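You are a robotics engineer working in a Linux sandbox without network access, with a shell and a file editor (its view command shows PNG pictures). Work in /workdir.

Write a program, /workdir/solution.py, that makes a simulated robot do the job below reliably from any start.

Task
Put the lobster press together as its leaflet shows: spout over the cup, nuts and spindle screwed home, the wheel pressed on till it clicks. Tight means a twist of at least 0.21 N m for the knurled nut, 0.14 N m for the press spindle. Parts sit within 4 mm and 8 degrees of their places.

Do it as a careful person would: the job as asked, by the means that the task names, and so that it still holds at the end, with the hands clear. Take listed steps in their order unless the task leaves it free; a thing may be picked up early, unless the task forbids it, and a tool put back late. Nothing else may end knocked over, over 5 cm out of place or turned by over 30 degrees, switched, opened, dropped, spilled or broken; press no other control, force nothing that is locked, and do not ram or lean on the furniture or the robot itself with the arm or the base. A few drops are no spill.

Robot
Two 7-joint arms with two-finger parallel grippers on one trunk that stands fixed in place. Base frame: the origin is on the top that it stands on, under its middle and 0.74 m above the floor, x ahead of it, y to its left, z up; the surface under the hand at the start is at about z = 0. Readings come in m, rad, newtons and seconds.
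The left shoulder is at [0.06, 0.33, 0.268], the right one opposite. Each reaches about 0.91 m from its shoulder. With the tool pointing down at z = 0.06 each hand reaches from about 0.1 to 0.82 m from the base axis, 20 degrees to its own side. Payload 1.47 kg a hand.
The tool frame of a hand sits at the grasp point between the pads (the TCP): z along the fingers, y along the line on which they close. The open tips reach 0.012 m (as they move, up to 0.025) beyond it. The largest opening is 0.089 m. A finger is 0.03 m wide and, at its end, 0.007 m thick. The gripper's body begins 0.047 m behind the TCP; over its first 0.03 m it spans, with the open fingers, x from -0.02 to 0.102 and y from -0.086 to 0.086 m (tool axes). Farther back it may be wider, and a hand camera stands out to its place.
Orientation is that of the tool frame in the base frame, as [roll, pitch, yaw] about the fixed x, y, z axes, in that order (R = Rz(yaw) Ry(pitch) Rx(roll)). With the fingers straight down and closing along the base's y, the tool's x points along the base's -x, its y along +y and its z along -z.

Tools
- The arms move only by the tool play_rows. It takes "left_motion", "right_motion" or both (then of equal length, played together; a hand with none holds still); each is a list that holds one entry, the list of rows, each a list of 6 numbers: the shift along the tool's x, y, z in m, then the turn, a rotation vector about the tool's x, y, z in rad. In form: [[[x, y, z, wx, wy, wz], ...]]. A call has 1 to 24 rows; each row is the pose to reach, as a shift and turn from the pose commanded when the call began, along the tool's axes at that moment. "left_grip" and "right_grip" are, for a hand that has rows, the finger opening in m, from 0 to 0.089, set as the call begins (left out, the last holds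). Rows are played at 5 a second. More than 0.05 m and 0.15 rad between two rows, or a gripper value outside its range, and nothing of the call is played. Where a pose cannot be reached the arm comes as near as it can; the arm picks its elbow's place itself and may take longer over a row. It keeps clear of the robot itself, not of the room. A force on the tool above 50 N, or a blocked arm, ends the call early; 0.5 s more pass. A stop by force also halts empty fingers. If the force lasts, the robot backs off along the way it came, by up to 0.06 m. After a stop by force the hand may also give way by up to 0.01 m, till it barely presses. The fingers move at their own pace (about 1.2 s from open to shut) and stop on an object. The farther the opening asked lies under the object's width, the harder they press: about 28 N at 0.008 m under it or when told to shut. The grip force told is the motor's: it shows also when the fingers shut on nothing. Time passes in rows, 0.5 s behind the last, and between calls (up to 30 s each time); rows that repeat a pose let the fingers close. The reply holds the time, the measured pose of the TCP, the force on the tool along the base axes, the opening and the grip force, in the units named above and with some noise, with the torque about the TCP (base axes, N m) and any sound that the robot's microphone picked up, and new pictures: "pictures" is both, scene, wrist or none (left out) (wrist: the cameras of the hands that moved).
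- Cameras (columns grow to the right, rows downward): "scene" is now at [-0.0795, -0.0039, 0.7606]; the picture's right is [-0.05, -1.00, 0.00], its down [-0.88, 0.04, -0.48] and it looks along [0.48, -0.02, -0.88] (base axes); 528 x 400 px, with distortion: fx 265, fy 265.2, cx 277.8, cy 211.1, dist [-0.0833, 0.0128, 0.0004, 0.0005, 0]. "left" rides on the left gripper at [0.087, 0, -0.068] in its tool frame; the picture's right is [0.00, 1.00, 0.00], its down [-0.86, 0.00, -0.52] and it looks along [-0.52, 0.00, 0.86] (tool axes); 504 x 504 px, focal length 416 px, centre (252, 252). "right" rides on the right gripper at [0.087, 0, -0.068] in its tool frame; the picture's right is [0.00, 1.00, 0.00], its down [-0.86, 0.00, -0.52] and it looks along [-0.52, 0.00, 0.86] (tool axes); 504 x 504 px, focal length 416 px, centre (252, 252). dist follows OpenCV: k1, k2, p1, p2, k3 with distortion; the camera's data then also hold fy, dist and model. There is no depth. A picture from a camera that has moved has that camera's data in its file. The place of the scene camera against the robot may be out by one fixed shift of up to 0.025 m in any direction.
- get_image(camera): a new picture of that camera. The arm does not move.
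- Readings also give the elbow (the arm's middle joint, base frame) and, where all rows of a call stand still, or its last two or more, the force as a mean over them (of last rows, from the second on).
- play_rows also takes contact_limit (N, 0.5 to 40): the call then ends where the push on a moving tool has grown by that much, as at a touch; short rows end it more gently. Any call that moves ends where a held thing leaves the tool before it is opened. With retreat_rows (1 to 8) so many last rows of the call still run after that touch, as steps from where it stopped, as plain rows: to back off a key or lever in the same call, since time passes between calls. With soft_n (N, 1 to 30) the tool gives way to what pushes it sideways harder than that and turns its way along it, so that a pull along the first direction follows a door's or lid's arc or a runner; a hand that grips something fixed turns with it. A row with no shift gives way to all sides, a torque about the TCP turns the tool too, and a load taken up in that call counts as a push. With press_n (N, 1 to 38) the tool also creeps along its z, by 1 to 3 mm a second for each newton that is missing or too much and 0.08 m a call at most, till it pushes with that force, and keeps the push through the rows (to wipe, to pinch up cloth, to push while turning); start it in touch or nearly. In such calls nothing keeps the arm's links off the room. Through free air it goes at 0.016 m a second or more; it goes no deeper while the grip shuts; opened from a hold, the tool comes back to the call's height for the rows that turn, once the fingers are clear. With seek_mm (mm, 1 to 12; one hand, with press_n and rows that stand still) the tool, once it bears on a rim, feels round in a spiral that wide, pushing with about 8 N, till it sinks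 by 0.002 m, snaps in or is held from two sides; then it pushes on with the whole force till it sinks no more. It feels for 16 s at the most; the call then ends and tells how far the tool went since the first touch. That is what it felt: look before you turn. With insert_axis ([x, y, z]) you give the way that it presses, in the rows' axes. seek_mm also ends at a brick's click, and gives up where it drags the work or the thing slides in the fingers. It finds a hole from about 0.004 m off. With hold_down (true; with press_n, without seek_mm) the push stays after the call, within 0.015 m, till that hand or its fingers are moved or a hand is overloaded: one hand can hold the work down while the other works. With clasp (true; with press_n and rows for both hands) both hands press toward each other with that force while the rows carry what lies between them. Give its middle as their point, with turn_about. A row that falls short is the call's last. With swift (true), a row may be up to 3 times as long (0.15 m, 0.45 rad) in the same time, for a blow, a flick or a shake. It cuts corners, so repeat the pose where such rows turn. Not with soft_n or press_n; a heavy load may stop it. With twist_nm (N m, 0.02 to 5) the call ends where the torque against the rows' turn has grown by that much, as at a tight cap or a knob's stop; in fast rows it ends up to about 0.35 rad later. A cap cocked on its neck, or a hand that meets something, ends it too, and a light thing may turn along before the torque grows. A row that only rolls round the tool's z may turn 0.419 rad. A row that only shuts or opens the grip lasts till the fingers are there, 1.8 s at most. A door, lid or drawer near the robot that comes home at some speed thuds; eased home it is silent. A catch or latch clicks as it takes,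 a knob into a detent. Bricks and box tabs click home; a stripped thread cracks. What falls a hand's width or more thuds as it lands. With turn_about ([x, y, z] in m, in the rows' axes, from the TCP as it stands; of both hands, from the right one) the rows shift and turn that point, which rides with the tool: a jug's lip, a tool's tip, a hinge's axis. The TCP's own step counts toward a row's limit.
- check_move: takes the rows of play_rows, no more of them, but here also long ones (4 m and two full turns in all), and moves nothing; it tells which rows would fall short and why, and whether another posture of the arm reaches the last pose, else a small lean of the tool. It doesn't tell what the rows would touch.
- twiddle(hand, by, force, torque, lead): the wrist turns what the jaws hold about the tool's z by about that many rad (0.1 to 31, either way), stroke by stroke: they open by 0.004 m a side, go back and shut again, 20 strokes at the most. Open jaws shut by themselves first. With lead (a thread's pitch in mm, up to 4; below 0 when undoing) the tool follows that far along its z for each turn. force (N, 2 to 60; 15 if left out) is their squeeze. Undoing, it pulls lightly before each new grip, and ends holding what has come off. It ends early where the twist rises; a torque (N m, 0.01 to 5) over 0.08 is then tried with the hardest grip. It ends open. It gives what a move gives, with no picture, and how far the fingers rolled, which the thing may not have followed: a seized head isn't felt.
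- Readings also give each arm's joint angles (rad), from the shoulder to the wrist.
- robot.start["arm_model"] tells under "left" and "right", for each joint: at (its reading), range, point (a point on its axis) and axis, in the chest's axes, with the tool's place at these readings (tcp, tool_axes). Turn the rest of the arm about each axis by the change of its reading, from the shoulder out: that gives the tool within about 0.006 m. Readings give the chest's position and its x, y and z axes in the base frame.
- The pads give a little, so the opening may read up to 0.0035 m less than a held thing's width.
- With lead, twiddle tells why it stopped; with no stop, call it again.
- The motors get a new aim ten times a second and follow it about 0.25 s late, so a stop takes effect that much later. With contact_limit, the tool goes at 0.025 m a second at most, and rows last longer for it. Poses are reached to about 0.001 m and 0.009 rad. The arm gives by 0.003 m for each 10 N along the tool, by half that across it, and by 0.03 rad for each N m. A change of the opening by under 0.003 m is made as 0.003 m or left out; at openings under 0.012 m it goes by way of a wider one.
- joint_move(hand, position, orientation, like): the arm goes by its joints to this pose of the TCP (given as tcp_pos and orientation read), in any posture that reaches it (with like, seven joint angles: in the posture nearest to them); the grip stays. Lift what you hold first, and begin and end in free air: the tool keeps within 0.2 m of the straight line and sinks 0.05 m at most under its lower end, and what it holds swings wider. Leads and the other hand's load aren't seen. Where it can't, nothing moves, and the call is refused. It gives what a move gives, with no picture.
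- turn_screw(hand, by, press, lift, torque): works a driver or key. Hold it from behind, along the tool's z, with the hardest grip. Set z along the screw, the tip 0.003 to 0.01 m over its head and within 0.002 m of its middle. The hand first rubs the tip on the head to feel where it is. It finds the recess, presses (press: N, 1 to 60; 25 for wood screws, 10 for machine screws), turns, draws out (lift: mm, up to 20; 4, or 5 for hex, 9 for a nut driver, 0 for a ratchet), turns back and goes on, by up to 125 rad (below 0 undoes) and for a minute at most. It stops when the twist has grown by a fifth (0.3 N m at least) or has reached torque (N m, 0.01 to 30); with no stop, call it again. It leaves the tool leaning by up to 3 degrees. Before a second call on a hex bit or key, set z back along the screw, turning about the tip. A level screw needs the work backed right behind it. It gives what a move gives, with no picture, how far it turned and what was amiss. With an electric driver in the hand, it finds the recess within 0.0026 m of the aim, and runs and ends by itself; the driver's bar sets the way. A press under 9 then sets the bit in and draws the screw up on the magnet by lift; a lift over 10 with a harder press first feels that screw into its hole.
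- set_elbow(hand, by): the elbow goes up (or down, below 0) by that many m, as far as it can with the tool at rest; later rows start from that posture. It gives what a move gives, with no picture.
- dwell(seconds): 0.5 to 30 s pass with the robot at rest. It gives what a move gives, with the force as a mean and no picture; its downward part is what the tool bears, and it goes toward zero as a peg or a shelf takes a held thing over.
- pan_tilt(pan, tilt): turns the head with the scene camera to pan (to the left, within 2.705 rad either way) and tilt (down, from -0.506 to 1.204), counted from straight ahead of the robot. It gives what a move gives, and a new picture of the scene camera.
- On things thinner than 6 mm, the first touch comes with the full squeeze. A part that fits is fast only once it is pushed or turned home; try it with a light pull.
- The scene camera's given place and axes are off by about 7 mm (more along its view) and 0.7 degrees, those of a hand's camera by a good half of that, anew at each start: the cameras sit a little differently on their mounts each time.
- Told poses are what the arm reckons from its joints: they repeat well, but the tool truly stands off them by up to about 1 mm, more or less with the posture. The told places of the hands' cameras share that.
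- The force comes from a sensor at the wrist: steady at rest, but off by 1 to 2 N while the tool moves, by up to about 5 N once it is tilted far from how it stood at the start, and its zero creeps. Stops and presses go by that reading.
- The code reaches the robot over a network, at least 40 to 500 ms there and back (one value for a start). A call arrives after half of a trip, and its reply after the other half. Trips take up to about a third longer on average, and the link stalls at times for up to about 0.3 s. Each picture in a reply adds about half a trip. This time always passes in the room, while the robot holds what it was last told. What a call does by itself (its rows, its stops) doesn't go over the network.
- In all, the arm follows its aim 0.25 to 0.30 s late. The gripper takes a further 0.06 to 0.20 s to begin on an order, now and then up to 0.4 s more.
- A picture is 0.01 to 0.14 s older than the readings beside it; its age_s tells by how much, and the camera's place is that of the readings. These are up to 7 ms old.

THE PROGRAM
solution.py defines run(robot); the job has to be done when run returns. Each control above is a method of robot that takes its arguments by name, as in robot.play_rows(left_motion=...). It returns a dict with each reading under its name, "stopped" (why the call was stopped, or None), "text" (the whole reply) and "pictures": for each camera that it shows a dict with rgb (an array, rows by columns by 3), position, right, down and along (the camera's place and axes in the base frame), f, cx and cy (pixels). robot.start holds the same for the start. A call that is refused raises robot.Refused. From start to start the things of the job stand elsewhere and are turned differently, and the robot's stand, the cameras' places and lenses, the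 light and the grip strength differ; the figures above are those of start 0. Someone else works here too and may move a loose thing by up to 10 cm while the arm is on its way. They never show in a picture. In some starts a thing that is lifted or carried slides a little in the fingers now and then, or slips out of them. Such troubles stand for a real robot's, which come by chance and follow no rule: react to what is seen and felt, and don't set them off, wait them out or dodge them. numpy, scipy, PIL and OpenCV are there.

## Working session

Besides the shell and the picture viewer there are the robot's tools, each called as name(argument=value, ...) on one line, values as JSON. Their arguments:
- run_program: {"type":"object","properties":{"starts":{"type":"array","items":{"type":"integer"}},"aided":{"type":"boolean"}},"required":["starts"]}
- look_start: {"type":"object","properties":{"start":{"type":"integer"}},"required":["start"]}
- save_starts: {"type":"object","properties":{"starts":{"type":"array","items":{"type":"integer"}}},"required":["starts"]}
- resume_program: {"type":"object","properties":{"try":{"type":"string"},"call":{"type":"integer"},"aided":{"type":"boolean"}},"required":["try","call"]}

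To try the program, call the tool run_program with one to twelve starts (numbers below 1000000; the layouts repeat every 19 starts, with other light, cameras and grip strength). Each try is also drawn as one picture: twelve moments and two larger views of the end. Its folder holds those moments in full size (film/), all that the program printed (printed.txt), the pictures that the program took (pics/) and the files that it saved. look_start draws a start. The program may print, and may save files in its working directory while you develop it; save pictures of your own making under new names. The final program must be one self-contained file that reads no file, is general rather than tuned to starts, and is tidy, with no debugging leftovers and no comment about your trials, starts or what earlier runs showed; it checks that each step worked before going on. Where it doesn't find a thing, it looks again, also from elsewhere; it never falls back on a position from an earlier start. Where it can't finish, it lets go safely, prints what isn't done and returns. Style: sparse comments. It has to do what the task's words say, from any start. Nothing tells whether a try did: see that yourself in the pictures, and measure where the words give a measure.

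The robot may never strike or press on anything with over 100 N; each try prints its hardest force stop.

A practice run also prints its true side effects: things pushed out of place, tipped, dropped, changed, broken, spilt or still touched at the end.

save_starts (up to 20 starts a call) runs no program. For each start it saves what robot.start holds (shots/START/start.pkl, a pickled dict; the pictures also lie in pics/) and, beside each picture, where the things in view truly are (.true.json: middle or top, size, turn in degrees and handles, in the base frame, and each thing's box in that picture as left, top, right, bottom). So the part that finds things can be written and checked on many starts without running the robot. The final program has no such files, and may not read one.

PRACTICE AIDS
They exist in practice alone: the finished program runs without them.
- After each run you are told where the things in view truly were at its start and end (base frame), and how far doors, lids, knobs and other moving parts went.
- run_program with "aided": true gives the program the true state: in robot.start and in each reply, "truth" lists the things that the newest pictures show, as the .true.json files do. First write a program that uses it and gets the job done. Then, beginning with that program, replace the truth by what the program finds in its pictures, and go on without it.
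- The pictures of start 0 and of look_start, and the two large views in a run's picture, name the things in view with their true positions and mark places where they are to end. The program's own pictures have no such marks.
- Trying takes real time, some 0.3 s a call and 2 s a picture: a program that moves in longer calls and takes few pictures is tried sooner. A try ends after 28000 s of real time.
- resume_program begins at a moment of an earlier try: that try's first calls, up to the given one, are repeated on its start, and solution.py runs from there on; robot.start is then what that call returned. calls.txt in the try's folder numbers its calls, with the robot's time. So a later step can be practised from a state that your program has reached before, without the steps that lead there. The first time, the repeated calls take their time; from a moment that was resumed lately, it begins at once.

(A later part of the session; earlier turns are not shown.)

```bash
cd /workdir && cat src/g_eyes.py src/h_grasp.py
```

```text
# ---------------------------------------------------------------- finding things

FIRMLY_HELD = vec(0.001, 0.0003, 0.001, 0.003, 0.003, 0.003)
LOOSELY_HELD = vec(0.003, 0.0006, 0.003, 0.01, 0.06, 0.01)
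SEATED = vec(0.001, 0.001, 0.001, 0.005, 0.005, 0.04)
FINGER_EDGES = [[(15, 46.4, 11.5), (15, 50.4, 11.5)], [(12, 44.4, 11.2), (-11, 44.4, 11.2)],
                [(-14.05, 44.4, 8.2), (-14.05, 44.4, -8.8)], [(15, 52.2, 10), (15, 52.2, -4)]]
FINGERS = Shape("fingers", [Tube([(0, 0, -60), (0, 0, -61)], 0.1)],
                [np.array(edge) * [1, side, 1] for edge in FINGER_EDGES for side in (-1, 1)], math.tau, 1)


def mount_by_fingers(views, mount):
    """Shifts the camera so that the wide-open fingers are where all the pictures show them."""
    lens = copy.copy(views[0])
    lens.pose = mount
    field = np.mean([v.field / np.sqrt(norm(v.field)[..., None] + 1e-9) for v in views], 0)
    field = cv2.GaussianBlur(field.astype(np.float32), (0, 0), 1.2)
    points, along = (np.vstack(x) for x in zip(*FINGERS.creases))
    tx, ty = unit(lens.project(points + 1e-4 * along) - lens.project(points)).T
    across, deep = np.arange(-13, 13.1, 0.5) * MM, np.arange(-12, 12.1, 1.0) * MM
    shifts = np.stack(np.meshgrid(across, across, deep), -1).reshape(-1, 3) @ mount.R.T
    scores = []
    for some in np.array_split(shifts, 16):
        found = sample(field, lens.project(points - some[:, None]))
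        scores.append(found[..., 0] @ (ty * ty - tx * tx) - found[..., 1] @ (2 * tx * ty))
    return mount.shifted(shifts[np.concatenate(scores).argmax()])


def calibrate(views, base, mount):
    """Fits the camera's mount and the base's pose together, to the fingers and the base as seen from several sides."""
    loose = vec(0.004, 0.004, 0.004, 0.006, 0.006, 0.006, 0.02, 0.02, 0.0005, 0.001, 0.001, 0.03)
    x = np.zeros(12)
    near = [copy.copy(v) for v in views]
    for view in near:
        view.free = view.frame

    def posed(x):
        d = x * loose
        camera = nudged(mount, vec(0, 0, 0), d[:6])
        for view, twin in zip(views, near):
            view.pose, twin.pose = view.tool @ camera, camera
        return camera, [nudged(base, base.p, d[6:])] * len(views) + [Pose()] * len(near)

    for spread in (6, 4.5, 3, 2, 1.5, 1.2, 1, 0.8, 0.7):
        pose = posed(x)[1][0]
        traces = [Trace(v, BASE, pose, math.ceil(2.2 * spread + 1), v.cover) for v in views]
        traces += [Trace(v, FINGERS, Pose(), 3) for v in near]
        slopes = [[t.shift(p) / 0.01 for t, p in zip(traces, posed(x + 0.01 * e)[1])] for e in np.eye(12)]
        x = settle(traces, [np.stack(s, 1) for s in zip(*slopes)], x, [spread] * 3)
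    camera, poses = posed(x)
    scores = [t.weight @ t.support(p) / (t.weight.sum() + 2) for t, p in zip(traces, poses)]
    return camera, Thing(BASE, poses[0], min(min(scores[:len(views)]), max(scores[len(views):])))


def vantage(target, distance, yaw, lean=0.0):
    """The tool pose that puts the target in the open part of the hand camera's picture."""
    R = tool_down(yaw, lean)
    return Pose(target - R @ (CAMERA + distance * vec(-0.39, 0, 0.92)), R)


class Chart:
    """How much each spot of the bench still needs looking at."""

    def __init__(self, world, hands, near, spread):
        spots = np.stack(np.meshgrid(np.arange(-0.05, 0.9, 0.025), np.arange(-1, 1, 0.025), [0.012]), -1).reshape(-1, 3)
        spots[:, 2] += world.floor(spots)
        spots = spots[~np.isnan(spots[:, 2])]
        room = np.min([MAST.distance(spots), *(norm((spots - hand.arm.foot)[:, :2]) - 0.06 for hand in hands)], 0)
        behind = (np.abs(world.leaflet.pose.local(spots) - [0.2, 0, 0]) < [0.2, 0.21, 1]).all(1)
        self.world, self.hands, self.spots = world, hands, spots[(room > 0.015) & ~behind]
        self.need = 1 / (1 + (norm((self.spots - near)[:, :2]) / spread) ** 3)

    def framed(self, view, points):
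        inside = np.abs(view.project(points) - view.centre).max(1) < view.centre.min() - 25
        return inside & view.shows(points) & (norm(points - view.pose.p) < 0.56)

    def visible(self, view, points):
        seen = self.framed(view, points)
        for cover in [view.robot, *self.world.things()]:
            seen[seen] = ~cover.hides(points[seen], view.pose.p)
        return seen

    def mark(self, view):
        self.need[self.framed(view, self.spots)] *= 0.7
        self.need[self.visible(view, self.spots)] *= 0.1

    def outlooks(self, suspect):
        """Hands and tool poses, first those that show the suspect from a new side and the most of what is needed."""
        points, need, targets = self.spots, self.need, []
        if suspect is None:
            for spot in points[np.argsort(-need)[:500]]:
                if all(norm(spot - t) > 0.09 for t in targets):
                    targets.append(spot)
        else:
            targets = [suspect.middle + 0.05 * heading(a) for a in np.arange(4) * math.pi / 2] + [suspect.middle]
            points, need = np.vstack([points, suspect.dots[::8]]), np.r_[need, np.full(len(suspect.dots[::8]), 15.0)]
        options = []
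        for hand, target, yaw in itertools.product(self.hands, targets, np.arange(12) * math.pi / 6):
            pose = vantage(target, 0.4 if suspect is None else 0.36, yaw)
            if 0.22 < norm((pose.p - hand.arm.foot)[:2]) < 0.62 and self.world.walls(pose.p) > 0.1:
                lens = copy.copy(hand.lens)
                lens.pose = pose @ hand.mount
                if suspect is None or all(parallax([lens, v], suspect.middle) > 0.4 for v in suspect.backers):
                    shift, turn = hand.pose.gap_to(pose)
                    ease = 1 / (1 + 0.3 * shift + 0.08 * turn + 0.4 * hand.parked)
                    options.append((need[self.framed(lens, points)].sum() * ease, ease, lens, hand, pose))
        options.sort(key=lambda o: -o[0])
        trunks = self.hands[0].trunk() + self.hands[1].trunk()
        for first in range(0, min(len(options), 150), 30):
            for option in options[first:first + 30]:
                option[2].robot = trunks
            rated = sorted(options[first:first + 30], key=lambda o: -need[self.visible(o[2], points)].sum() * o[1])
            yield from (option[3:] for option in rated)


class Eyes:
    def __init__(self, link, world, hands):
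        self.link, self.world, self.hands = link, world, hands

    def overview(self, picture):
        view = View(picture, told_pose(picture))
        view.robot = self.hands[0].body() + self.hands[1].body()
        return view

    def find_press(self):
        """Finds the base and the leaflet with the head camera."""
        picture = self.link.state["pictures"]["scene"]
        for pan, tilt in ((0, 1.05), (-0.4, 1.0), (0.4, 1.0), (0, 0.8), (None, None)):
            view = self.overview(picture)
            rests = [Pose(R=yaw_rot(a)) for a in np.arange(-0.36, 0.37, 0.06)]
            hunch = sweep(view, BASE, rests, vec(0.4, 0, 0), 0.45, view.free)[0]
            if hunch.score > 0.38:
                base = fit([view], BASE, hunch.pose, vec(0.01, 0.01, 0.015, 0.005, 0.005, 0.05), 3, [view.robot])
                rests = [Pose(UP * base.pose.p[2], yaw_rot(base.pose.yaw + a)) for a in np.arange(-0.3, 0.31, 0.03)]
                hunches = sweep(view, LEAFLET, rests, base.pose((0.15, 0, 0)), 0.2, view.free, count=4)
                leaflet = max((fit([view], LEAFLET, h.pose, vec(0.01, 0.01, 0.002, 0.002, 0.002, 0.03), 3, [view.robot])
                               for h in hunches), key=lambda t: t.score)
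                if leaflet.score > 0.4:
                    for thing in (base, leaflet):
                        thing.pose = Pose(thing.pose.p * [1, 1, 0], yaw_rot(thing.pose.yaw))
                    self.world.base, self.world.leaflet = base, leaflet
                    return
            if pan is not None:
                picture = self.link.call("pan_tilt", pan=pan, tilt=tilt)["pictures"]["scene"]
        raise Setback("the press is not in sight")

    def visit(self, hand, poses):
        """Takes a picture from the first of the poses that the hand can get to."""
        hand.other.park()
        for detour in (False, True):
            for pose in poses:
                if self.world.clearance(hand.outline().at(pose))[0] < 0.03 or hand.posture_for(pose)[1] > 2.5:
                    continue
                try:
                    hand.travel(pose, grip=WIDE, detour=detour)
                    return hand.look()
                except Setback:
                    continue
        return None

    def calibrate(self, hand):
        world, views, yaws = self.world, [], []
        target = world.base.pose((-0.025, 0, 0.03))
        for turn in range(4):
            if len(views) == 3:
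                break
            now = hand.pose.yaw + math.pi
            free = [a for a in np.arange(0, math.tau, 0.26) if all(abs(wrap(a - b)) > 1.4 for b in yaws)]
            free.sort(key=lambda a: abs(wrap(a - now)))
            view = self.visit(hand, [vantage(target, d, a) for a in free for d in (0.4, 0.46)])
            if view is not None:
                view.cover = [view.robot, world.leaflet]
                views.append(view)
                yaws.append(view.tool.yaw + math.pi)
        if len(views) < 2:
            raise Setback("the press can't be looked at")
        mount = mount_by_fingers(views, hand.mount)
        for view in views:
            view.mount_on(view.tool, mount, view.gap)
        rests = [Pose(R=yaw_rot(world.base.pose.yaw + a)) for a in (-0.04, -0.02, 0, 0.02, 0.04)]
        found = [sweep(v, BASE, rests, world.base.pose.p, 0.07, v.free, slack=4)[0].pose for v in views]
        mount, base = calibrate(views, Pose(np.median([f.p for f in found], 0), world.base.pose.R), mount)
        if base.score < 0.5:
            raise Setback("the press doesn't look as expected")
        hand.mount, hand.site, hand.lens = mount, base.pose, views[0]
        level = Pose(base.pose.p * [1, 1, 0], yaw_rot(base.pose.yaw))
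        world.leaflet.pose = level @ world.base.pose.inv() @ world.leaflet.pose
        world.base.pose = level
        return views

    def search(self, near, spread, views=(), upset=(), limit=16):
        """Looks over the bench, from `near` outward, until nothing is missing."""
        spotter, chart, checked = Spotter(self.world), Chart(self.world, self.hands, near, spread), []
        spotter.views = list(views)
        for view in views:
            chart.mark(view)
            spotter.study(view, upset)
        for _ in range(limit):
            if not any(map(spotter.wanted, (BOARD, *KIT))):
                return
            suspect = max((s for s in spotter.suspects if sum(norm(s.middle - p) < 0.03 for p in checked) < 2),
                          key=lambda s: s.score, default=None)
            if suspect is not None:
                checked.append(suspect.middle)
            views = (self.visit(hand, [pose]) for hand, pose in chart.outlooks(suspect))
            view = next((v for v in views if v is not None), None)
            if view is not None:
                chart.mark(view)
                spotter.views.append(view)
                spotter.study(view, upset)

    def confirm(self, part, views):
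        """Measures a loose part anew from close by; False if it is no longer there."""
        spotter, view, shape = Spotter(self.world), views[-1], part.shape
        starts = [part]
        if len(views) == 1:
            rest = part.pose.shifted(-part.middle * [1, 1, 0])
            starts += sweep(view, shape, [rest], part.middle, 0.025, view.free, slack=3, count=1)
        found = max((spotter.refine(views, t, 6 / len(views), part) for t in starts), key=lambda t: t.evidence)
        if shape is POT:
            found = spotter.refine(views, spotter.with_spout(views, found), 3, part)
        log("   confirm", (found.middle - part.middle) * 1000, found.score, found.tilt, found.seen, view.n)
        if found.score < 0.48 or not coloured_right(view, found):
            return False
        part.pose = found.pose
        return True

    def check_hold(self, hand):
        """Measures how the held part sits between the pads."""
        view, shape, tool = hand.look(), hand.held.shape, hand.pose
        expected, pinch = tool @ hand.held.pose, tool((0, 0, 0.017))
        firm = fit([view], shape, expected, FIRMLY_HELD, 4, frame=tool.R, about=pinch)
        shifts = np.stack(np.meshgrid(np.arange(-14, 15), [0], np.arange(-14, 23)), -1).reshape(-1, 3) * MM @ tool.R.T
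        votes, hunches = view.votes(3) * view.free, []
        for tip in np.arange(-10, 11) * (0.0 if shape is NUT else 0.03):
            pose = expected.turned(rot(tip * tool.R[:, 1]), pinch)
            score = scan(view, votes, pose, [x[::2] for x in shape.edges(pose.local(view.pose.p))], shifts)
            hunches.append(Thing(shape, pose.shifted(shifts[score.argmax()]), score.max()))
        starts = [firm, *sorted(hunches, key=lambda t: -t.score)[:4]]
        slid = max((fit([view], shape, t.pose, LOOSELY_HELD, 5, frame=tool.R, about=pinch) for t in starts),
                   key=lambda t: t.evidence)
        for f in (firm, slid):
            d = tool.inv() @ f.pose
            log("   inhand", (d(shape.middle) - hand.held.middle) * 1000, rotvec(d.R @ hand.held.pose.R.T) * 1000, f.score, f.evidence, view.n)
        found = slid if slid.score > firm.score + 0.05 and slid.evidence > firm.evidence else firm
        hand.held.pose = tool.inv() @ found.pose

    def inspect(self, hand, shape, place):
        """The part that should sit at the place, as it shows from where the hand is or else from two more sides."""
        goal, covers, views = hand.site @ place, self.world.things(), []
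        for turn in (None, 2.1, -2.1):
            if turn is None:
                views.append(hand.look())
            else:
                yaws = views[0].tool.yaw + math.pi + turn + vec(0, 0.5, -0.5, 1, -1)
                views += filter(None, [self.visit(hand, [vantage(goal(shape.middle), d, a) for a in yaws for d in (0.25, 0.36)])])
            covers = [t for t in covers if t.pose.gap_to(goal)[0] > 0.02 or t.shape is not shape]
            seated = fit(views, shape, goal, SEATED, 4, covers)
            log("   inspect", (seated.pose.p - goal.p) * 1000, seated.pose.gap_to(goal)[1], seated.score, seated.seen, views[-1].n)
            if seated.score > 0.55:
                return seated
        starts = [goal.raised(dz) for dz in (0, 0.005, 0.01)]
        return max((fit(views, shape, pose, PROPPED, 8, covers) for pose in starts), key=lambda t: t.evidence)


# ---------------------------------------------------------------- choosing a grasp

# Cost, point between the pads, width there and how far the tips reach past that point (mm).
HOLDS = {
    CUP: [(0, (0, 0, 20), 42, 10), (0.6, (0, 0, 26), 42, 5)],
    POT: [(0, (0, y, 50), 6, 14) for y in (-43.3, 43.3)],
    BASKET: [(0, (0, 0, 74), 82, 7)] + [(0.8, (0, y, 74), 6, 7) for y in (-38.3, 38.3)],
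    RAM: [(0, (0, 0, 89), 27.8, 11)],
    FOOT: [(0, (0, 0, 10), 31.8, 6), (0.7, (0, 0, 14), 31.8, 3.5)],
    COLUMN: [(0, (0, 0, 88), 22.4, 10)],
    BRIDGE: [(abs(x) / 30, (x, 0, 10), 30, 6.5) for x in (0, -22, 22, -45, 45)],
    NUT: [(0, (0, 0, 10), 29, 6.5), (0.7, (0, 0, 13), 29, 3)],
    SPINDLE: [(0, (0, 0, 35.5), 27.6, 4.5)],
    WHEEL: [(0, (0, 0, 17), 23.8, 3.5)],
}
SCREW_HOLDS = {NUT: (0, (0, 0, 10), 29, 4.5), SPINDLE: (0, (0, 0, 36.5), 27.6, 4.5)}
LEANS = (0, 0.35, -0.35, 0.6, -0.6, 0.8, -0.8, 1.0, -1.0)


class Grasp:
    """A tool pose in the part's frame; spinning it about the part's axis by any of `spins` is as good."""

    def __init__(self, cost, tool, width, spins):
        self.cost, self.tool, self.width, self.spins = cost, tool, width, spins

    def on(self, pose, spin):
        return pose @ Pose(R=yaw_rot(spin)) @ self.tool


def spins_of(shape):
    return np.arange(0, math.tau - 0.01, shape.period or math.tau / 36)


@cache
def grasps(shape):
    found = []
    turns = {POT: np.arange(18) * math.tau / 18, WHEEL: np.arange(4) * math.tau / 24}.get(shape, [0.0])
    for (cost, point, width, past), lean, turn in itertools.product(HOLDS[shape], LEANS, turns):
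        R = tool_down(0, lean)
        for aside, price in ((9, 0.8), (0, 1.3), (-9, 2.2)) if lean else ((0, 0.0),):
            spot = vec(aside * MM * np.sign(lean), 0, tip_depth(width * MM) - past * MM)
            tool = Pose(R=yaw_rot(turn)) @ Pose(vec(*point) * MM - R @ spot, R)
            found.append(Grasp(cost + price + 1.2 * abs(lean), tool, width * MM, spins_of(shape)))
    return sorted(found, key=lambda g: g.cost)


class Plan:
    def __init__(self, cost, hand, part, goal, grasp, take, leave):
        self.cost, self.hand, self.part, self.goal, self.grasp = cost, hand, part, goal, grasp
        (self.spin, self.opening), (self.end_spin, self.release) = take, leave

    @property
    def tool(self):
        return self.grasp.on(self.part.pose, self.spin)


def backed(tool, distance):
    """The tool drawn back: along its fingers for the first bit, then upward."""
    first = min(distance, 0.03)
    return tool.shifted(-first * tool.axis + (distance - first) * UP)


class Planner:
    def __init__(self, world, hands):
        self.world, self.hands, self.failed = world, hands, []

    def stances(self, shape, pose, grasp, but=None):
        """(cost, tool pose, spin, opening) for each way in which the gripper fits round the part there."""
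        spins = [s for s in grasp.spins if grasp.on(pose, s).axis[2] < -0.35]
        if not spins:
            return []
        tools, itself, found = [grasp.on(pose, s) for s in spins], Thing(shape, pose), {}
        for play, price in ((0.007, 0.0), (0.0032, 0.5)):
            opening = min(grasp.width + 2 * play + (0.004 if grasp.width < 0.01 else 0), WIDE)
            balls = gripper_balls(opening)
            sink = tip_depth(grasp.width) - tip_depth(opening)
            stages = [balls.at(*(backed(t, d) for t in tools)) for d in (-sink, 0.015, 0.03, 0.06, 0.1)]
            own = (itself.distance(stages[0].centres) - balls.radii).min(1)
            table = (stages[0].centres[..., 2] - balls.radii).min(1)
            fitting = np.flatnonzero((own > 0.0008) & (table > 0.0012))
            if not len(fitting):
                continue
            rooms = np.min([self.world.clearance(Balls(s.centres[fitting], s.radii), but=but) for s in stages], 0)
            for i, room in zip(fitting, rooms):
                cost = price + 0.9 * max(0, 1 - room / 0.003) + 0.5 * max(0, 1 - room / 0.015)
                if room > 0.0008 and (i not in found or cost < found[i][0]):
                    found[i] = cost, tools[i], spins[i], opening
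        return list(found.values())

    def easiest(self, hand, stances, before, other, limit=math.inf):
        """The cheapest stance that the arm can take, both at the part and above it."""
        def extra(tool):
            repeats = sum(h is hand and t.gap_to(tool)[0] < 0.025 and t.gap_to(tool)[1] < 0.6 for h, t in self.failed)
            return 0.06 * before.gap_to(tool)[1] + 2 * repeats

        best = limit, None
        for cost, tool, spin, opening in sorted(((c + extra(t), t, *rest) for c, t, *rest in stances), key=lambda s: s[0]):
            if cost >= best[0] - 0.15:
                break
            if not 0.13 < norm((tool.p - 0.25 * tool.axis - hand.arm.foot)[:2]) < 0.8:
                continue
            q, strain = hand.posture_for(tool, other)
            if cost + strain < best[0]:
                above = hand.arm.follow(q, [backed(tool, d) for d in (0.03, 0.08, 0.14)])
                if above is not None and hand.elbow_room(above, other).min() > 0.005:
                    best = cost + strain, (spin, opening)
        return best

    def options(self, shape, pose, but=None):
        """The grasps, each with a hand, by which a part can be held in this pose."""
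        bodies = {hand: hand.other.parked_body() for hand in self.hands}
        for grasp in grasps(shape):
            stances = self.stances(shape, pose, grasp, but)[::2 if len(grasp.spins) > 6 else 1]
            yield from ((grasp, hand) for hand in bodies if self.easiest(hand, stances, hand.pose, bodies[hand], 3)[1])

    def plan(self, part, goal, limit=9.0, among=None, but=None):
        """The best way to take the part and leave it at the goal, or None."""
        best, but = None, but or part
        bodies = {hand: hand.other.parked_body() for hand in self.hands}
        for grasp in grasps(part.shape):
            hands = [hand for hand in self.hands if grasp.cost < limit and (among is None or (grasp, hand) in among)]
            leaves = hands and self.stances(part.shape, goal, grasp, but)
            takes = leaves and self.stances(part.shape, part.pose, grasp, but)
            for hand in hands if takes else ():
                reach = norm((part.pose.p - hand.arm.foot)[:2])
                cost = grasp.cost + 0.15 * hand.parked + 2.5 * max(0.0, reach - 0.45)
                taking, take = self.easiest(hand, takes, hand.pose, bodies[hand], limit - cost - min(t[0] for t in leaves))
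                if take is not None:
                    leaving, leave = self.easiest(hand, leaves, grasp.on(part.pose, take[0]), bodies[hand], limit - cost - taking)
                    if leave is not None:
                        limit = cost + taking + leaving
                        best = Plan(limit, hand, part, goal, grasp, take, leave)
        return best

    def free_spots(self, hand, shape, but=None):
        """Level places with room round them, those that both hands reach easily first."""
        spots = np.stack(np.meshgrid(np.arange(0.15, 0.6, 0.02), np.arange(-0.7, 0.7, 0.02), [0.03]), -1).reshape(-1, 3)
        others = [t for t in self.world.things(but) if t.shape is not BOARD]
        room = np.min([self.world.walls(spots) - 0.08, self.world.base.distance(spots) - 0.02,
                       *(t.distance(spots - 0.02 * UP) for t in others)], 0)
        reaches = [norm((spots - h.arm.foot)[:, :2]) for h in (hand, hand.other)]
        cost = np.abs(reaches[0] - 0.38) + 0.3 * np.maximum(reaches[1] - 0.55, 0) - 4 * np.minimum(room - shape.size, 0.07)
        floors = np.array([self.world.floor(spots + (shape.size + 0.012) * heading(a)) for a in np.arange(8) * math.pi / 4])
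        spots[:, 2] = np.nan_to_num(floors[0])
        if self.world.board is not None:
            pegs = np.min([s.distance(self.world.board.pose.local(spots + 0.01 * UP)) for s in BOARD.solids[1:]], 0)
            cost += 4 * np.maximum(0.03 + shape.size - pegs, 0)
            room = np.minimum(room, pegs)
        cost[~(room > shape.size + 0.012) | (np.ptp(floors, axis=0) != 0)] = math.inf
        found = []
        for i in np.argsort(cost)[:np.isfinite(cost).sum()]:
            if all(norm(spots[i] - p) > 0.09 for p in found):
                found.append(spots[i])
        return found[:4]

    def rests(self, hand, shape, but=None):
        """Poses on free spots in which a part stays, the most upright first."""
        spots = self.free_spots(hand, shape, but)
        for tip in (0, *shape.tips)[shape is SPINDLE:]:
            yaws = np.arange(4) * math.pi / 2 if tip or shape in (POT, BRIDGE) else [0.0]
            yield [shape.resting(tip, yaw).shifted(spot) for spot in spots for yaw in yaws]

    def staging(self, part, goal=None):
        """A way to put the part down elsewhere, from where it can go on to the goal or is at least more upright."""
        shape = part.shape
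        here = list(self.options(shape, part.pose, part))
        there = goal and here and list(self.options(shape, goal, part))
        hands = list(dict.fromkeys(hand for _, hand in here))
        for rests in zip(*(self.rests(hand, shape, part) for hand in hands)):
            plans = filter(None, (self.plan(part, rest, among=here) for rest in itertools.chain(*zip(*rests))))
            for plan in sorted(itertools.islice(plans, 5), key=lambda p: p.cost):
                staged = Thing(shape, plan.goal)
                if goal is None or staged.tilt < part.tilt - 0.4 or self.plan(staged, goal, among=there, but=part):
                    return plan
        return None

    def unblocking(self, part):
        """A way to take off a loose neighbour that keeps the fingers from the part."""
        near = [t for t in self.world.loose if t is not part and t.distance(part.dots).min() < 0.09]
        plans = (self.staging(t) for t in sorted(near, key=lambda t: t.distance(part.dots).min()))
        return next(filter(None, plans), None)
```

```bash
cd /workdir && cat src/j_job.py dev/hooks.py dev/offline.py dev/build.sh
```

```text
# ---------------------------------------------------------------- the job

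THREAD_PITCH, THREAD_LENGTH = 1.5, 9.3 * MM


class Step:
    """A part's place on the base (mm). It starts to engage `lead` above where it rests before it is made fast."""

    def __init__(self, shape, place, lead, yaw=0.0, torque=0.0):
        self.shape, self.lead, self.torque = shape, lead * MM, torque
        self.place = Pose(vec(*place) * MM, yaw_rot(yaw))
        self.rest = self.place.raised(THREAD_LENGTH if torque else 1.2 * MM if shape is WHEEL else 0.0)


STEPS = [Step(CUP, (-82, 0, 20), 5.5), Step(POT, (0, 0, 20), 5.5, math.pi), Step(BASKET, (0, 0, 24), 62),
         Step(RAM, (0, 0, 28), 78),
         *(Step(FOOT, (0, y, 20), 148) for y in (80, -80)),
         *(Step(COLUMN, (0, y, 38), 130) for y in (80, -80)),
         Step(BRIDGE, (0, 0, 138), 30, math.pi / 2),
         *(Step(NUT, (0, y, 156), 3, torque=0.31) for y in (80, -80)),
         Step(SPINDLE, (0, 0, 127.8), 19, torque=0.21), Step(WHEEL, (0, 0, 170.2), 14.5, math.pi / 2)]


def aligned(hand, goal):
    """The tool pose, near the present one, that puts the held part at the goal."""
    now, period = hand.pose @ hand.held.pose, hand.held.shape.period
    R = swing(now.axis, goal.axis)
    if period:
        turn = rotvec(goal.R @ (R @ now.R).T) @ goal.axis
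        R = rot(goal.axis * ((turn + period / 2) % period - period / 2)) @ R
    return Pose(goal.p, R @ now.R) @ hand.held.pose.inv()


class Job:
    def __init__(self, robot):
        self.link, self.world = Link(robot), World()
        self.hands = [Hand(name, self.link, self.world) for name in HANDS]
        self.hands[0].other, self.hands[1].other = self.hands[1], self.hands[0]
        self.eyes, self.planner = Eyes(self.link, self.world, self.hands), Planner(self.world, self.hands)
        self.lost, self.seated, self.done = [], {}, []

    def survey(self):
        self.eyes.find_press()
        views = [view for hand in self.hands for view in self.eyes.calibrate(hand)]
        self.eyes.search(self.world.base.pose.p, 0.5, views)

    def choose(self, step):
        """A plan that takes a part to its place, or else to a handier spot."""
        world, shape = self.world, step.shape
        if not any(t.shape is shape for t in world.loose):
            world.loose = [t for t in world.loose if not (shape in SMALL_BRASS and t.shape in SMALL_BRASS)]
            self.eyes.search(world.base.pose.p, 0.6, upset=[shape], limit=24)
        parts, best = [t for t in world.loose if t.shape is shape], None
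        if not parts:
            raise Setback("is not in sight")
        for part in parts:
            best = self.planner.plan(part, world.base.pose @ step.rest, best.cost if best else 9.0) or best
        if best is not None:
            return best, True
        for part in parts:
            best = self.planner.staging(part, world.base.pose @ step.rest) or self.planner.unblocking(part)
            if best is not None:
                return best, False
        self.planner.failed.clear()
        world.loose.remove(parts[0])
        raise Lost(shape, parts[0].middle, "can't be grasped where it seems to be")

    def approach(self, plan):
        """Brings the open fingers round the part, measuring it on the way."""
        hand, part, views = plan.hand, plan.part, []
        hand.other.park()
        hand.travel(backed(plan.tool, 0.11), [backed(plan.tool, 0.03), plan.tool], grip=plan.opening)
        planned = part.pose
        for distance in (0.04, 0.012):
            views.append(hand.look())
            if not self.eyes.confirm(part, views):
                self.world.loose.remove(part)
                raise Lost(part.shape, part.middle, "is no longer where it was")
            shift, turn = planned.gap_to(part.pose)
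            if shift > 0.004 or turn > 0.1:
                raise Moved("lies otherwise than it seemed")
            if hand.move(backed(plan.tool, distance), step=0.012, contact_limit=6):
                raise Setback("the hand met something")
        if hand.move(plan.tool, step=0.004, contact_limit=5) and hand.pose.gap_to(plan.tool)[0] > 0.003:
            raise Setback("the fingers met something")

    def take(self, plan):
        hand, part = plan.hand, plan.part
        try:
            self.approach(plan)
            hand.grip(0.0)
            note(hand, "gripped", plan.tool)
            if abs(hand.gap - plan.grasp.width) > 0.003:
                hand.grip(plan.opening)
                raise Setback("the fingers missed it")
        except Setback as trouble:
            if not isinstance(trouble, (Lost, Moved)):
                self.planner.failed.append((hand, plan.tool))
            if hand.pose.gap_to(plan.tool)[0] < 0.08:
                hand.move(backed(hand.pose, 0.07), step=0.02)
            raise
        held, planned = hand.pose.inv() @ part.pose, plan.tool.inv() @ part.pose
        held.p[1] = planned.p[1]
        hand.held, hand.pinch = Thing(part.shape, held), hand.gap
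        self.world.loose.remove(part)
        hand.move(hand.pose.raised(0.04), step=0.012)

    def bring(self, hand, goal, lead, end, opening):
        """Holds the part just above the goal; gives the tool pose that will set it there."""
        hand.travel(end.raised(lead + 0.025), [end])
        self.eyes.check_hold(hand)
        end = aligned(hand, goal)
        fingers = gripper_balls(opening).at(end, backed(end, 0.03))
        way = glide(hand.pose, end.raised(lead + 0.01)) + glide(end.raised(lead + 0.01), end)
        if self.world.clearance(fingers).min() < -0.001 or (fingers.centres[..., 2] - fingers.radii).min() < -0.001:
            raise Setback("has slid too far in the fingers")
        if hand.arm.follow(hand.q, way) is None:
            hand.travel(end.raised(lead + 0.025), [end])
        hand.move(end.raised(lead + 0.012))
        hand.settle(end.raised(lead + 0.004))
        return end

    def slide_on(self, hand, lead, end):
        """Lowers the held part into its place; False if it stays on the rim."""
        def above():
            return hand.pose.p[2] - end.p[2]

        rim = max(lead - 0.0035, 0.003)
        hand.sink(end.p[2] + max(lead - 0.01, -0.004), 0.002, 6)
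        note(hand, "entered", end)
        if above() > rim and lead > 0.004:
            hand.seek(8, 3)
            note(hand, "sought", end)
        if above() > rim + (0.002 if lead < 0.004 else 0):
            return False
        for _ in range(4 if lead > 0.006 else 0):
            if above() > 0.008:
                hand.sink(end.p[2] + 0.005, 0.005, 9)
            if above() < 0.008:
                hand.sink(end.p[2] - 0.004, 0.002, 6)
            note(hand, "slid", end)
            if above() < 0.003:
                break
            hand.relax()
        return above() < max(0.003, lead - 0.03)

    def let_go(self, hand, opening):
        hand.held = None
        hand.grip(opening)
        hand.move(backed(hand.pose, 0.075), step=0.02)

    def set_down(self, hand, goal, end, opening):
        shape = hand.held.shape
        end = self.bring(hand, goal, 0.004, end, opening)
        hand.sink(end.p[2] - 0.006, 0.002, 4)
        self.let_go(hand, opening)
        self.world.loose.append(Thing(shape, goal))

    def put_aside(self, hand):
        """Sets the held part down on a free spot: as it rests well, or failing that as it hangs."""
        shape, planner = hand.held.shape, self.planner
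        grasp = Grasp(0.0, hand.held.pose.inv(), hand.pinch, spins_of(shape))
        hand.other.park()
        for goal in itertools.chain(*planner.rests(hand, shape)):
            leave = planner.easiest(hand, planner.stances(shape, goal, grasp), hand.pose, hand.other.body())[1]
            if leave is not None:
                return self.set_down(hand, goal, grasp.on(goal, leave[0]), leave[1])
        self.lay_down(hand)

    def lay_down(self, hand):
        shape, opening = hand.held.shape, hand.pinch + 0.014
        for spot, yaw in itertools.product(self.planner.free_spots(hand, shape), (0, 1.5, -1.5, 3)):
            end = Pose(spot, tool_down(hand.pose.yaw + math.pi + yaw))
            balls = hand.outline().at(end)
            end = end.raised(spot[2] - (balls.centres[..., 2] - balls.radii).min())
            if hand.route(hand.q, end.raised(0.06), [end]):
                hand.travel(end.raised(0.06), [end])
                hand.sink(end.p[2] - 0.01, 0.003, 4)
                self.let_go(hand, opening)
                self.lost.append(Lost(shape, spot, "was laid down"))
                return
        raise Setback("can't be put down")

    def shift(self, plan):
        self.take(plan)
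        self.set_down(plan.hand, plan.goal, plan.grasp.on(plan.goal, plan.end_spin), plan.release)

    def boxed_in(self):
        """A part that the hands won't get at once the parts before it are on the press."""
        later = copy.copy(self.world)
        hands = [copy.copy(hand) for hand in self.hands]
        for hand in hands:
            hand.world = later
        for i, step in enumerate(STEPS):
            later.placed = [Thing(s.shape, later.base.pose @ s.place) for s in STEPS[:i]]
            later.loose = [t for t in self.world.loose if any(t.shape is s.shape for s in STEPS[i:])]
            for part in later.loose if i else ():
                if part.shape is step.shape and not any(Planner(later, hands).options(part.shape, part.pose, part)):
                    return part
        return None

    def make_room(self):
        for _ in range(4):
            with self.recovering("part behind the press"):
                self.tidy_up()
                part = self.boxed_in()
                plan = part and (self.planner.staging(part) or self.planner.unblocking(part))
                if plan is None:
                    return
                log("== early", plan.part.shape.name, plan.hand.name, plan.cost, plan.goal.p, "#", _c[0]); snap(self)
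                self.shift(plan)

    def put(self, step):
        plan, direct = self.choose(step)
        hand = plan.hand
        log("==", step.shape.name, hand.name, "cost", plan.cost, "lean", angle(plan.grasp.tool.axis, -UP), direct, "#", _c[0]); snap(self)
        if not direct:
            self.shift(plan)
            raise Moved(f"the {plan.part.shape.name} had to be set down elsewhere first")
        self.take(plan)
        goal = hand.site @ step.rest
        end = plan.grasp.on(goal, plan.end_spin)
        try:
            for tries_left in (2, 1, 0):
                end = self.bring(hand, goal, step.lead, end, plan.release)
                if self.slide_on(hand, step.lead, end):
                    break
                hand.move(hand.pose.raised(end.p[2] + step.lead + 0.02 - hand.pose.p[2]), step=0.012)
                if not tries_left:
                    raise Setback("doesn't go into its place")
        except Setback as trouble:
            if not isinstance(trouble, Lost):
                self.planner.failed.append((hand, end))
            raise
        self.let_go(hand, plan.release)
        self.accept(hand, step)

    def accept(self, hand, step):
        found, goal = self.eyes.inspect(hand, step.shape, step.rest), hand.site @ step.rest
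        shift, turn = found.pose.gap_to(goal)
        if found.score < 0.45:
            raise Lost(step.shape, goal.p, "doesn't show in its place")
        if shift > 0.0032 or turn > 0.09:
            self.world.loose.append(found)
            raise Moved("doesn't sit right")
        self.seated[step] = Thing(step.shape, self.world.base.pose @ step.rest)
        self.world.placed.append(self.seated[step])

    def reach_over(self, part, tool_in_part, opening):
        """Brings a hand, pointing straight down, to a part that is on the press."""
        grasp = Grasp(0.0, tool_in_part, opening, np.arange(24) * math.tau / 24)
        stances = [(0.0, grasp.on(part.pose, spin), spin, opening) for spin in grasp.spins]
        rated = [(*self.planner.easiest(h, stances, h.pose, h.other.parked_body()), h) for h in self.hands]
        _, stance, hand = min(rated, key=lambda r: r[0] + 0.6 * r[2].parked)
        if stance is None:
            raise Setback("is out of reach")
        tool = grasp.on(hand.site @ self.world.base.pose.inv() @ part.pose, stance[0])
        self.planner.failed.append((hand, tool))
        hand.other.park()
        hand.travel(tool.raised(0.04), [tool], grip=opening)
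        hand.settle(tool.raised(0.018))
        return hand, tool

    def screw_home(self, step):
        part = self.seated[step]
        _, point, width, past = SCREW_HOLDS[step.shape]
        grip = Pose(vec(*point) * MM + UP * (tip_depth(width * MM) - past * MM), DOWN)
        hand, tool = self.reach_over(part, grip, (width + 14) * MM)
        home = (hand.site @ step.place @ grip).p
        hand.sink(tool.p[2], 0.004, 6)
        tight = 0
        for _ in range(7):
            reply = self.link.call("twiddle", hand=hand.name, by=15.0, lead=THREAD_PITCH, torque=step.torque)
            note(hand, "twiddle", Pose(home, tool.R))
            tight = tight + 1 if "torque" in (reply.get("stopped") or "") else 0
            if tight == 2:
                break
            pose = hand.pose
            hand.settle(Pose((*home[:2], max(home[2], pose.p[2])), swing(pose.axis, -UP) @ pose.R))
        hand.move(hand.pose.raised(0.06), step=0.02, grip=0.07)
        found = self.eyes.inspect(hand, step.shape, step.place)
        if tight < 2 or found.pose.gap_to(hand.site @ step.place)[0] > 0.003:
            raise Setback("isn't screwed home")
        part.pose = self.world.base.pose @ step.place

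    def press_home(self, step):
        """Pushes on the hub with the shut fingers until it clicks."""
        part, quiet = self.seated[step], self.seated[step].quiet
        hand, tool = self.reach_over(part, Pose(UP * (0.027 + tip_depth(0)), DOWN), 0.0)
        hand.sink(tool.p[2] - 0.005, 0.002, 4)
        for force in (20, 30, 38):
            if not any(word in " ".join(self.link.sounds[quiet:]) for word in ("snap", "click")):
                hand.play([hand.pose] * 10, press_n=force)
                note(hand, f"press {force}", tool)
        hand.move(hand.pose.raised(0.06), step=0.02)
        if not any(word in " ".join(self.link.sounds[quiet:]) for word in ("snap", "click")):
            raise Setback("hasn't clicked")

    def tidy_up(self):
        """Puts down what a hand still holds and looks for what went astray."""
        for hand in self.hands:
            if hand.held is not None:
                self.put_aside(hand)
        while self.lost:
            lost = self.lost.pop()
            self.eyes.search(lost.near, 0.12, upset=[lost.shape], limit=12)

    @contextmanager
    def recovering(self, name):
        try:
            yield
        except Setback as trouble:
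            print(f"The {name}: {trouble}.")
            if isinstance(trouble, Lost):
                self.lost.append(trouble)

    def carry_out(self, step):
        self.planner.failed.clear()
        for _ in range(12):
            with self.recovering(step.shape.name):
                self.tidy_up()
                quiet = len(self.link.sounds)
                if step not in self.seated:
                    self.put(step)
                    self.seated[step].quiet = quiet
                if step.torque:
                    self.screw_home(step)
                elif step.shape is WHEEL:
                    self.press_home(step)
                self.done.append(step)
                return
        raise Setback(f"the {step.shape.name} could not be put in place")

    def withdraw(self):
        for hand in self.hands:
            with suppress(Setback):
                if hand.held is not None:
                    self.put_aside(hand)
            with suppress(Setback):
                if self.world.base is not None:
                    hand.park()


def run(robot):
    job = Job(robot)
    try:
        job.survey()
        job.make_room()
        for step in STEPS:
            job.carry_out(step)
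    except Setback as trouble:
        print(f"Giving up: {trouble}.")
    job.withdraw()
    left = [step.shape.name for step in STEPS if step not in job.done]
    print("Not done: " + ", ".join(left) + "." if left else "The press is put together.")


# ---- dev hooks
import pickle, time
_T0=time.process_time()
def _r(x): return np.round(x,4 if np.abs(x).max(initial=0)<1 else 1).tolist() if isinstance(x,np.ndarray) else (round(float(x),3) if isinstance(x,(float,np.floating)) else x)
_LOG=open('log.txt','a',buffering=1)
def log(*a): _print(*[_r(x) for x in a],file=_LOG)
_print=print
def print(*a): _print(*a,'#',_c[0]); log('!!',*a,'#',_c[0])
_look=Hand.look; _n=[0]
def _look2(self,*a,**k):
    v=_look(self,*a,**k); st=self.link.state; _n[0]+=1; v.n=_n[0]
    pickle.dump(dict(st['pictures'][self.name],truth=st.get('truth'),hand=self.name,mount=(self.mount.p,self.mount.R),call=_c[0],
        held=self.held and (self.held.shape.name,self.held.pose.p,self.held.pose.R),
        state={k:v for k,v in st.items() if k not in('pictures','truth')}),open(f'v{_n[0]:03d}.pkl','wb'))
    return v
Hand.look=_look2
_call=Link.call; _c=[0]
def _call2(self,control,**k):
    _c[0]+=1
    try: r=_call(self,control,**k)
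    except Setback as e:
        log('  REFUSED',_c[0],control,str(e)[:150]); raise
    st=r.get('stopped')
    if control=='joint_move' or (st and 'changed by as much' not in st and control!='twiddle') or r.get('heard'): log('  call',_c[0],control,'t',self.state['clock'],str(st)[:200],r.get('heard'))
    for l in extra(r.get('text','')):
        if 'out of reach' in l: log('  call',_c[0],l[:200])
    return r
Link.call=_call2
def note(hand,tag,end=None):
    s=hand.link.state; t=s.get('text','')
    log('   ',tag,'#',_c[0],'t',s['clock'],None if end is None else ((hand.pose.p-end.p)*1000).round(1),None if end is None else (rotvec(hand.pose.R@end.R.T)*1000).round(),'F',hand.reading('contact_force'),'gap',hand.gap*1000,[l[:16] if 'changed by as much' in l else l[:200] for l in extra(t)])
def extra(t): return [l for l in t.split('\n') if not l.startswith(('left_','right_','clock','chest','head pan','left joints','right joints'))]
def snap(job,**more):
    w=job.world; P=lambda p:(p.p,p.R); T=lambda t:t and (t.shape.name,P(t.pose))
    pickle.dump(dict(arm=job.link.state['arm_model'],base=T(w.base),board=T(w.board),leaflet=T(w.leaflet),loose=[T(t) for t in w.loose],placed=[T(t) for t in w.placed],
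      hands=[(P(h.mount),h.site and P(h.site),T(h.held),h.parked) for h in job.hands],more=more,
      seated={STEPS.index(s):w.placed.index(t) for s,t in job.seated.items()},done=[STEPS.index(s) for s in job.done]),open(f's{_c[0]:03d}.pkl','wb'))
def restore(robot,blob):
    import base64; d=pickle.loads(base64.b64decode(blob)); S={s.name:s for s in [*KIT,BASE,BOARD,LEAFLET]}; T=lambda t:t and Thing(S[t[0]],Pose(*t[1]))
    robot.start['arm_model']=d['arm']; robot.start['pictures']={h:robot.get_image(camera=h)['pictures'][h] for h in HANDS}
    job=Job(robot); w=job.world; w.base,w.board,w.leaflet=T(d['base']),T(d['board']),T(d['leaflet']); w.loose=[T(t) for t in d['loose']]; w.placed=[T(t) for t in d['placed']]
    for h,(m,s,held,p) in zip(job.hands,d['hands']):
        h.mount,h.site,h.held,h.parked=Pose(*m),s and Pose(*s),T(held),p
        h.lens=View(robot.start['pictures'][h.name],h.pose@h.mount); h.lens.mount_on(h.pose,h.mount,WIDE); h.pinch=h.gap
    job.seated={STEPS[i]:w.placed[k] for i,k in d.get('seated',{}).items()}; job.done=[STEPS[i] for i in d.get('done',[])]
    return job,d['more']
_search=Eyes.search
def _search2(self,*a,**k):
    n0,t0=_n[0],time.process_time(); before=list(self.world.loose); _search(self,*a,**k)
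    log('  search views',n0+1,_n[0],'cpu',time.process_time()-t0,'t',self.link.state['clock'],[(t.shape.name,_r(t.middle*1000),_r(t.tilt),_r(t.score)) for t in self.world.loose if t not in before],'missing',[s.name for s in KIT if self.world.missing(s)])
Eyes.search=_search2
_TN={'juice pot':'pot','strainer basket':'basket','press ram':'ram','sauce cup':'cup','column foot':'foot','fluted column':'column','press bridge':'bridge','knurled nut':'nut','press spindle':'spindle','hand wheel':'wheel'}
_check=Eyes.check_hold
def _check2(self,hand):
    before=hand.pose@hand.held.pose; _check(self,hand); T=[t for t in self.link.state.get('truth') or [] if _TN.get(t['name'])==hand.held.shape.name]
    if T:
        sh=hand.held.shape; now=hand.pose@hand.held.pose; mid=(sh.skin.min(0)+sh.skin.max(0))/2; t=min(T,key=lambda t:norm(vec(*t['centre'])-now(mid)))
        log('   TRUE-before',(vec(*t['centre'])-before(mid))@hand.pose.R*1000,'TRUE-est',(vec(*t['centre'])-now(mid))@hand.pose.R*1000,'tilt true',t.get('tilt'),'est',round(math.degrees(angle(now.axis,UP)),1))
Eyes.check_hold=_check2
import base64
exec(open('/workdir/dev/hooks.py').read().replace("open('log.txt','a',buffering=1)","sys.stdout").replace("def print(*a)","def _noprint(*a)"))
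class Fake:
    class Refused(Exception): pass
    def __init__(s,start,state=None):
        s.start=pk(f'/workdir/shots/{start}/start.pkl'); s.pics=s.start['pictures']
        if state: s.start.update(state)
    def get_image(s,camera): return {'pictures':s.pics}
def offline(snapf,start,viewf=None):
    r=Fake(start%19,viewf and pk(viewf)['state']); return restore(r,base64.b64encode(open(snapf,'rb').read()))
#!/bin/bash
# usage: build.sh [extra files]
cd /workdir; cat src/*.py "$@" > solution.py; python -c "import ast;ast.parse(open('solution.py').read())"; wc -l solution.py
```

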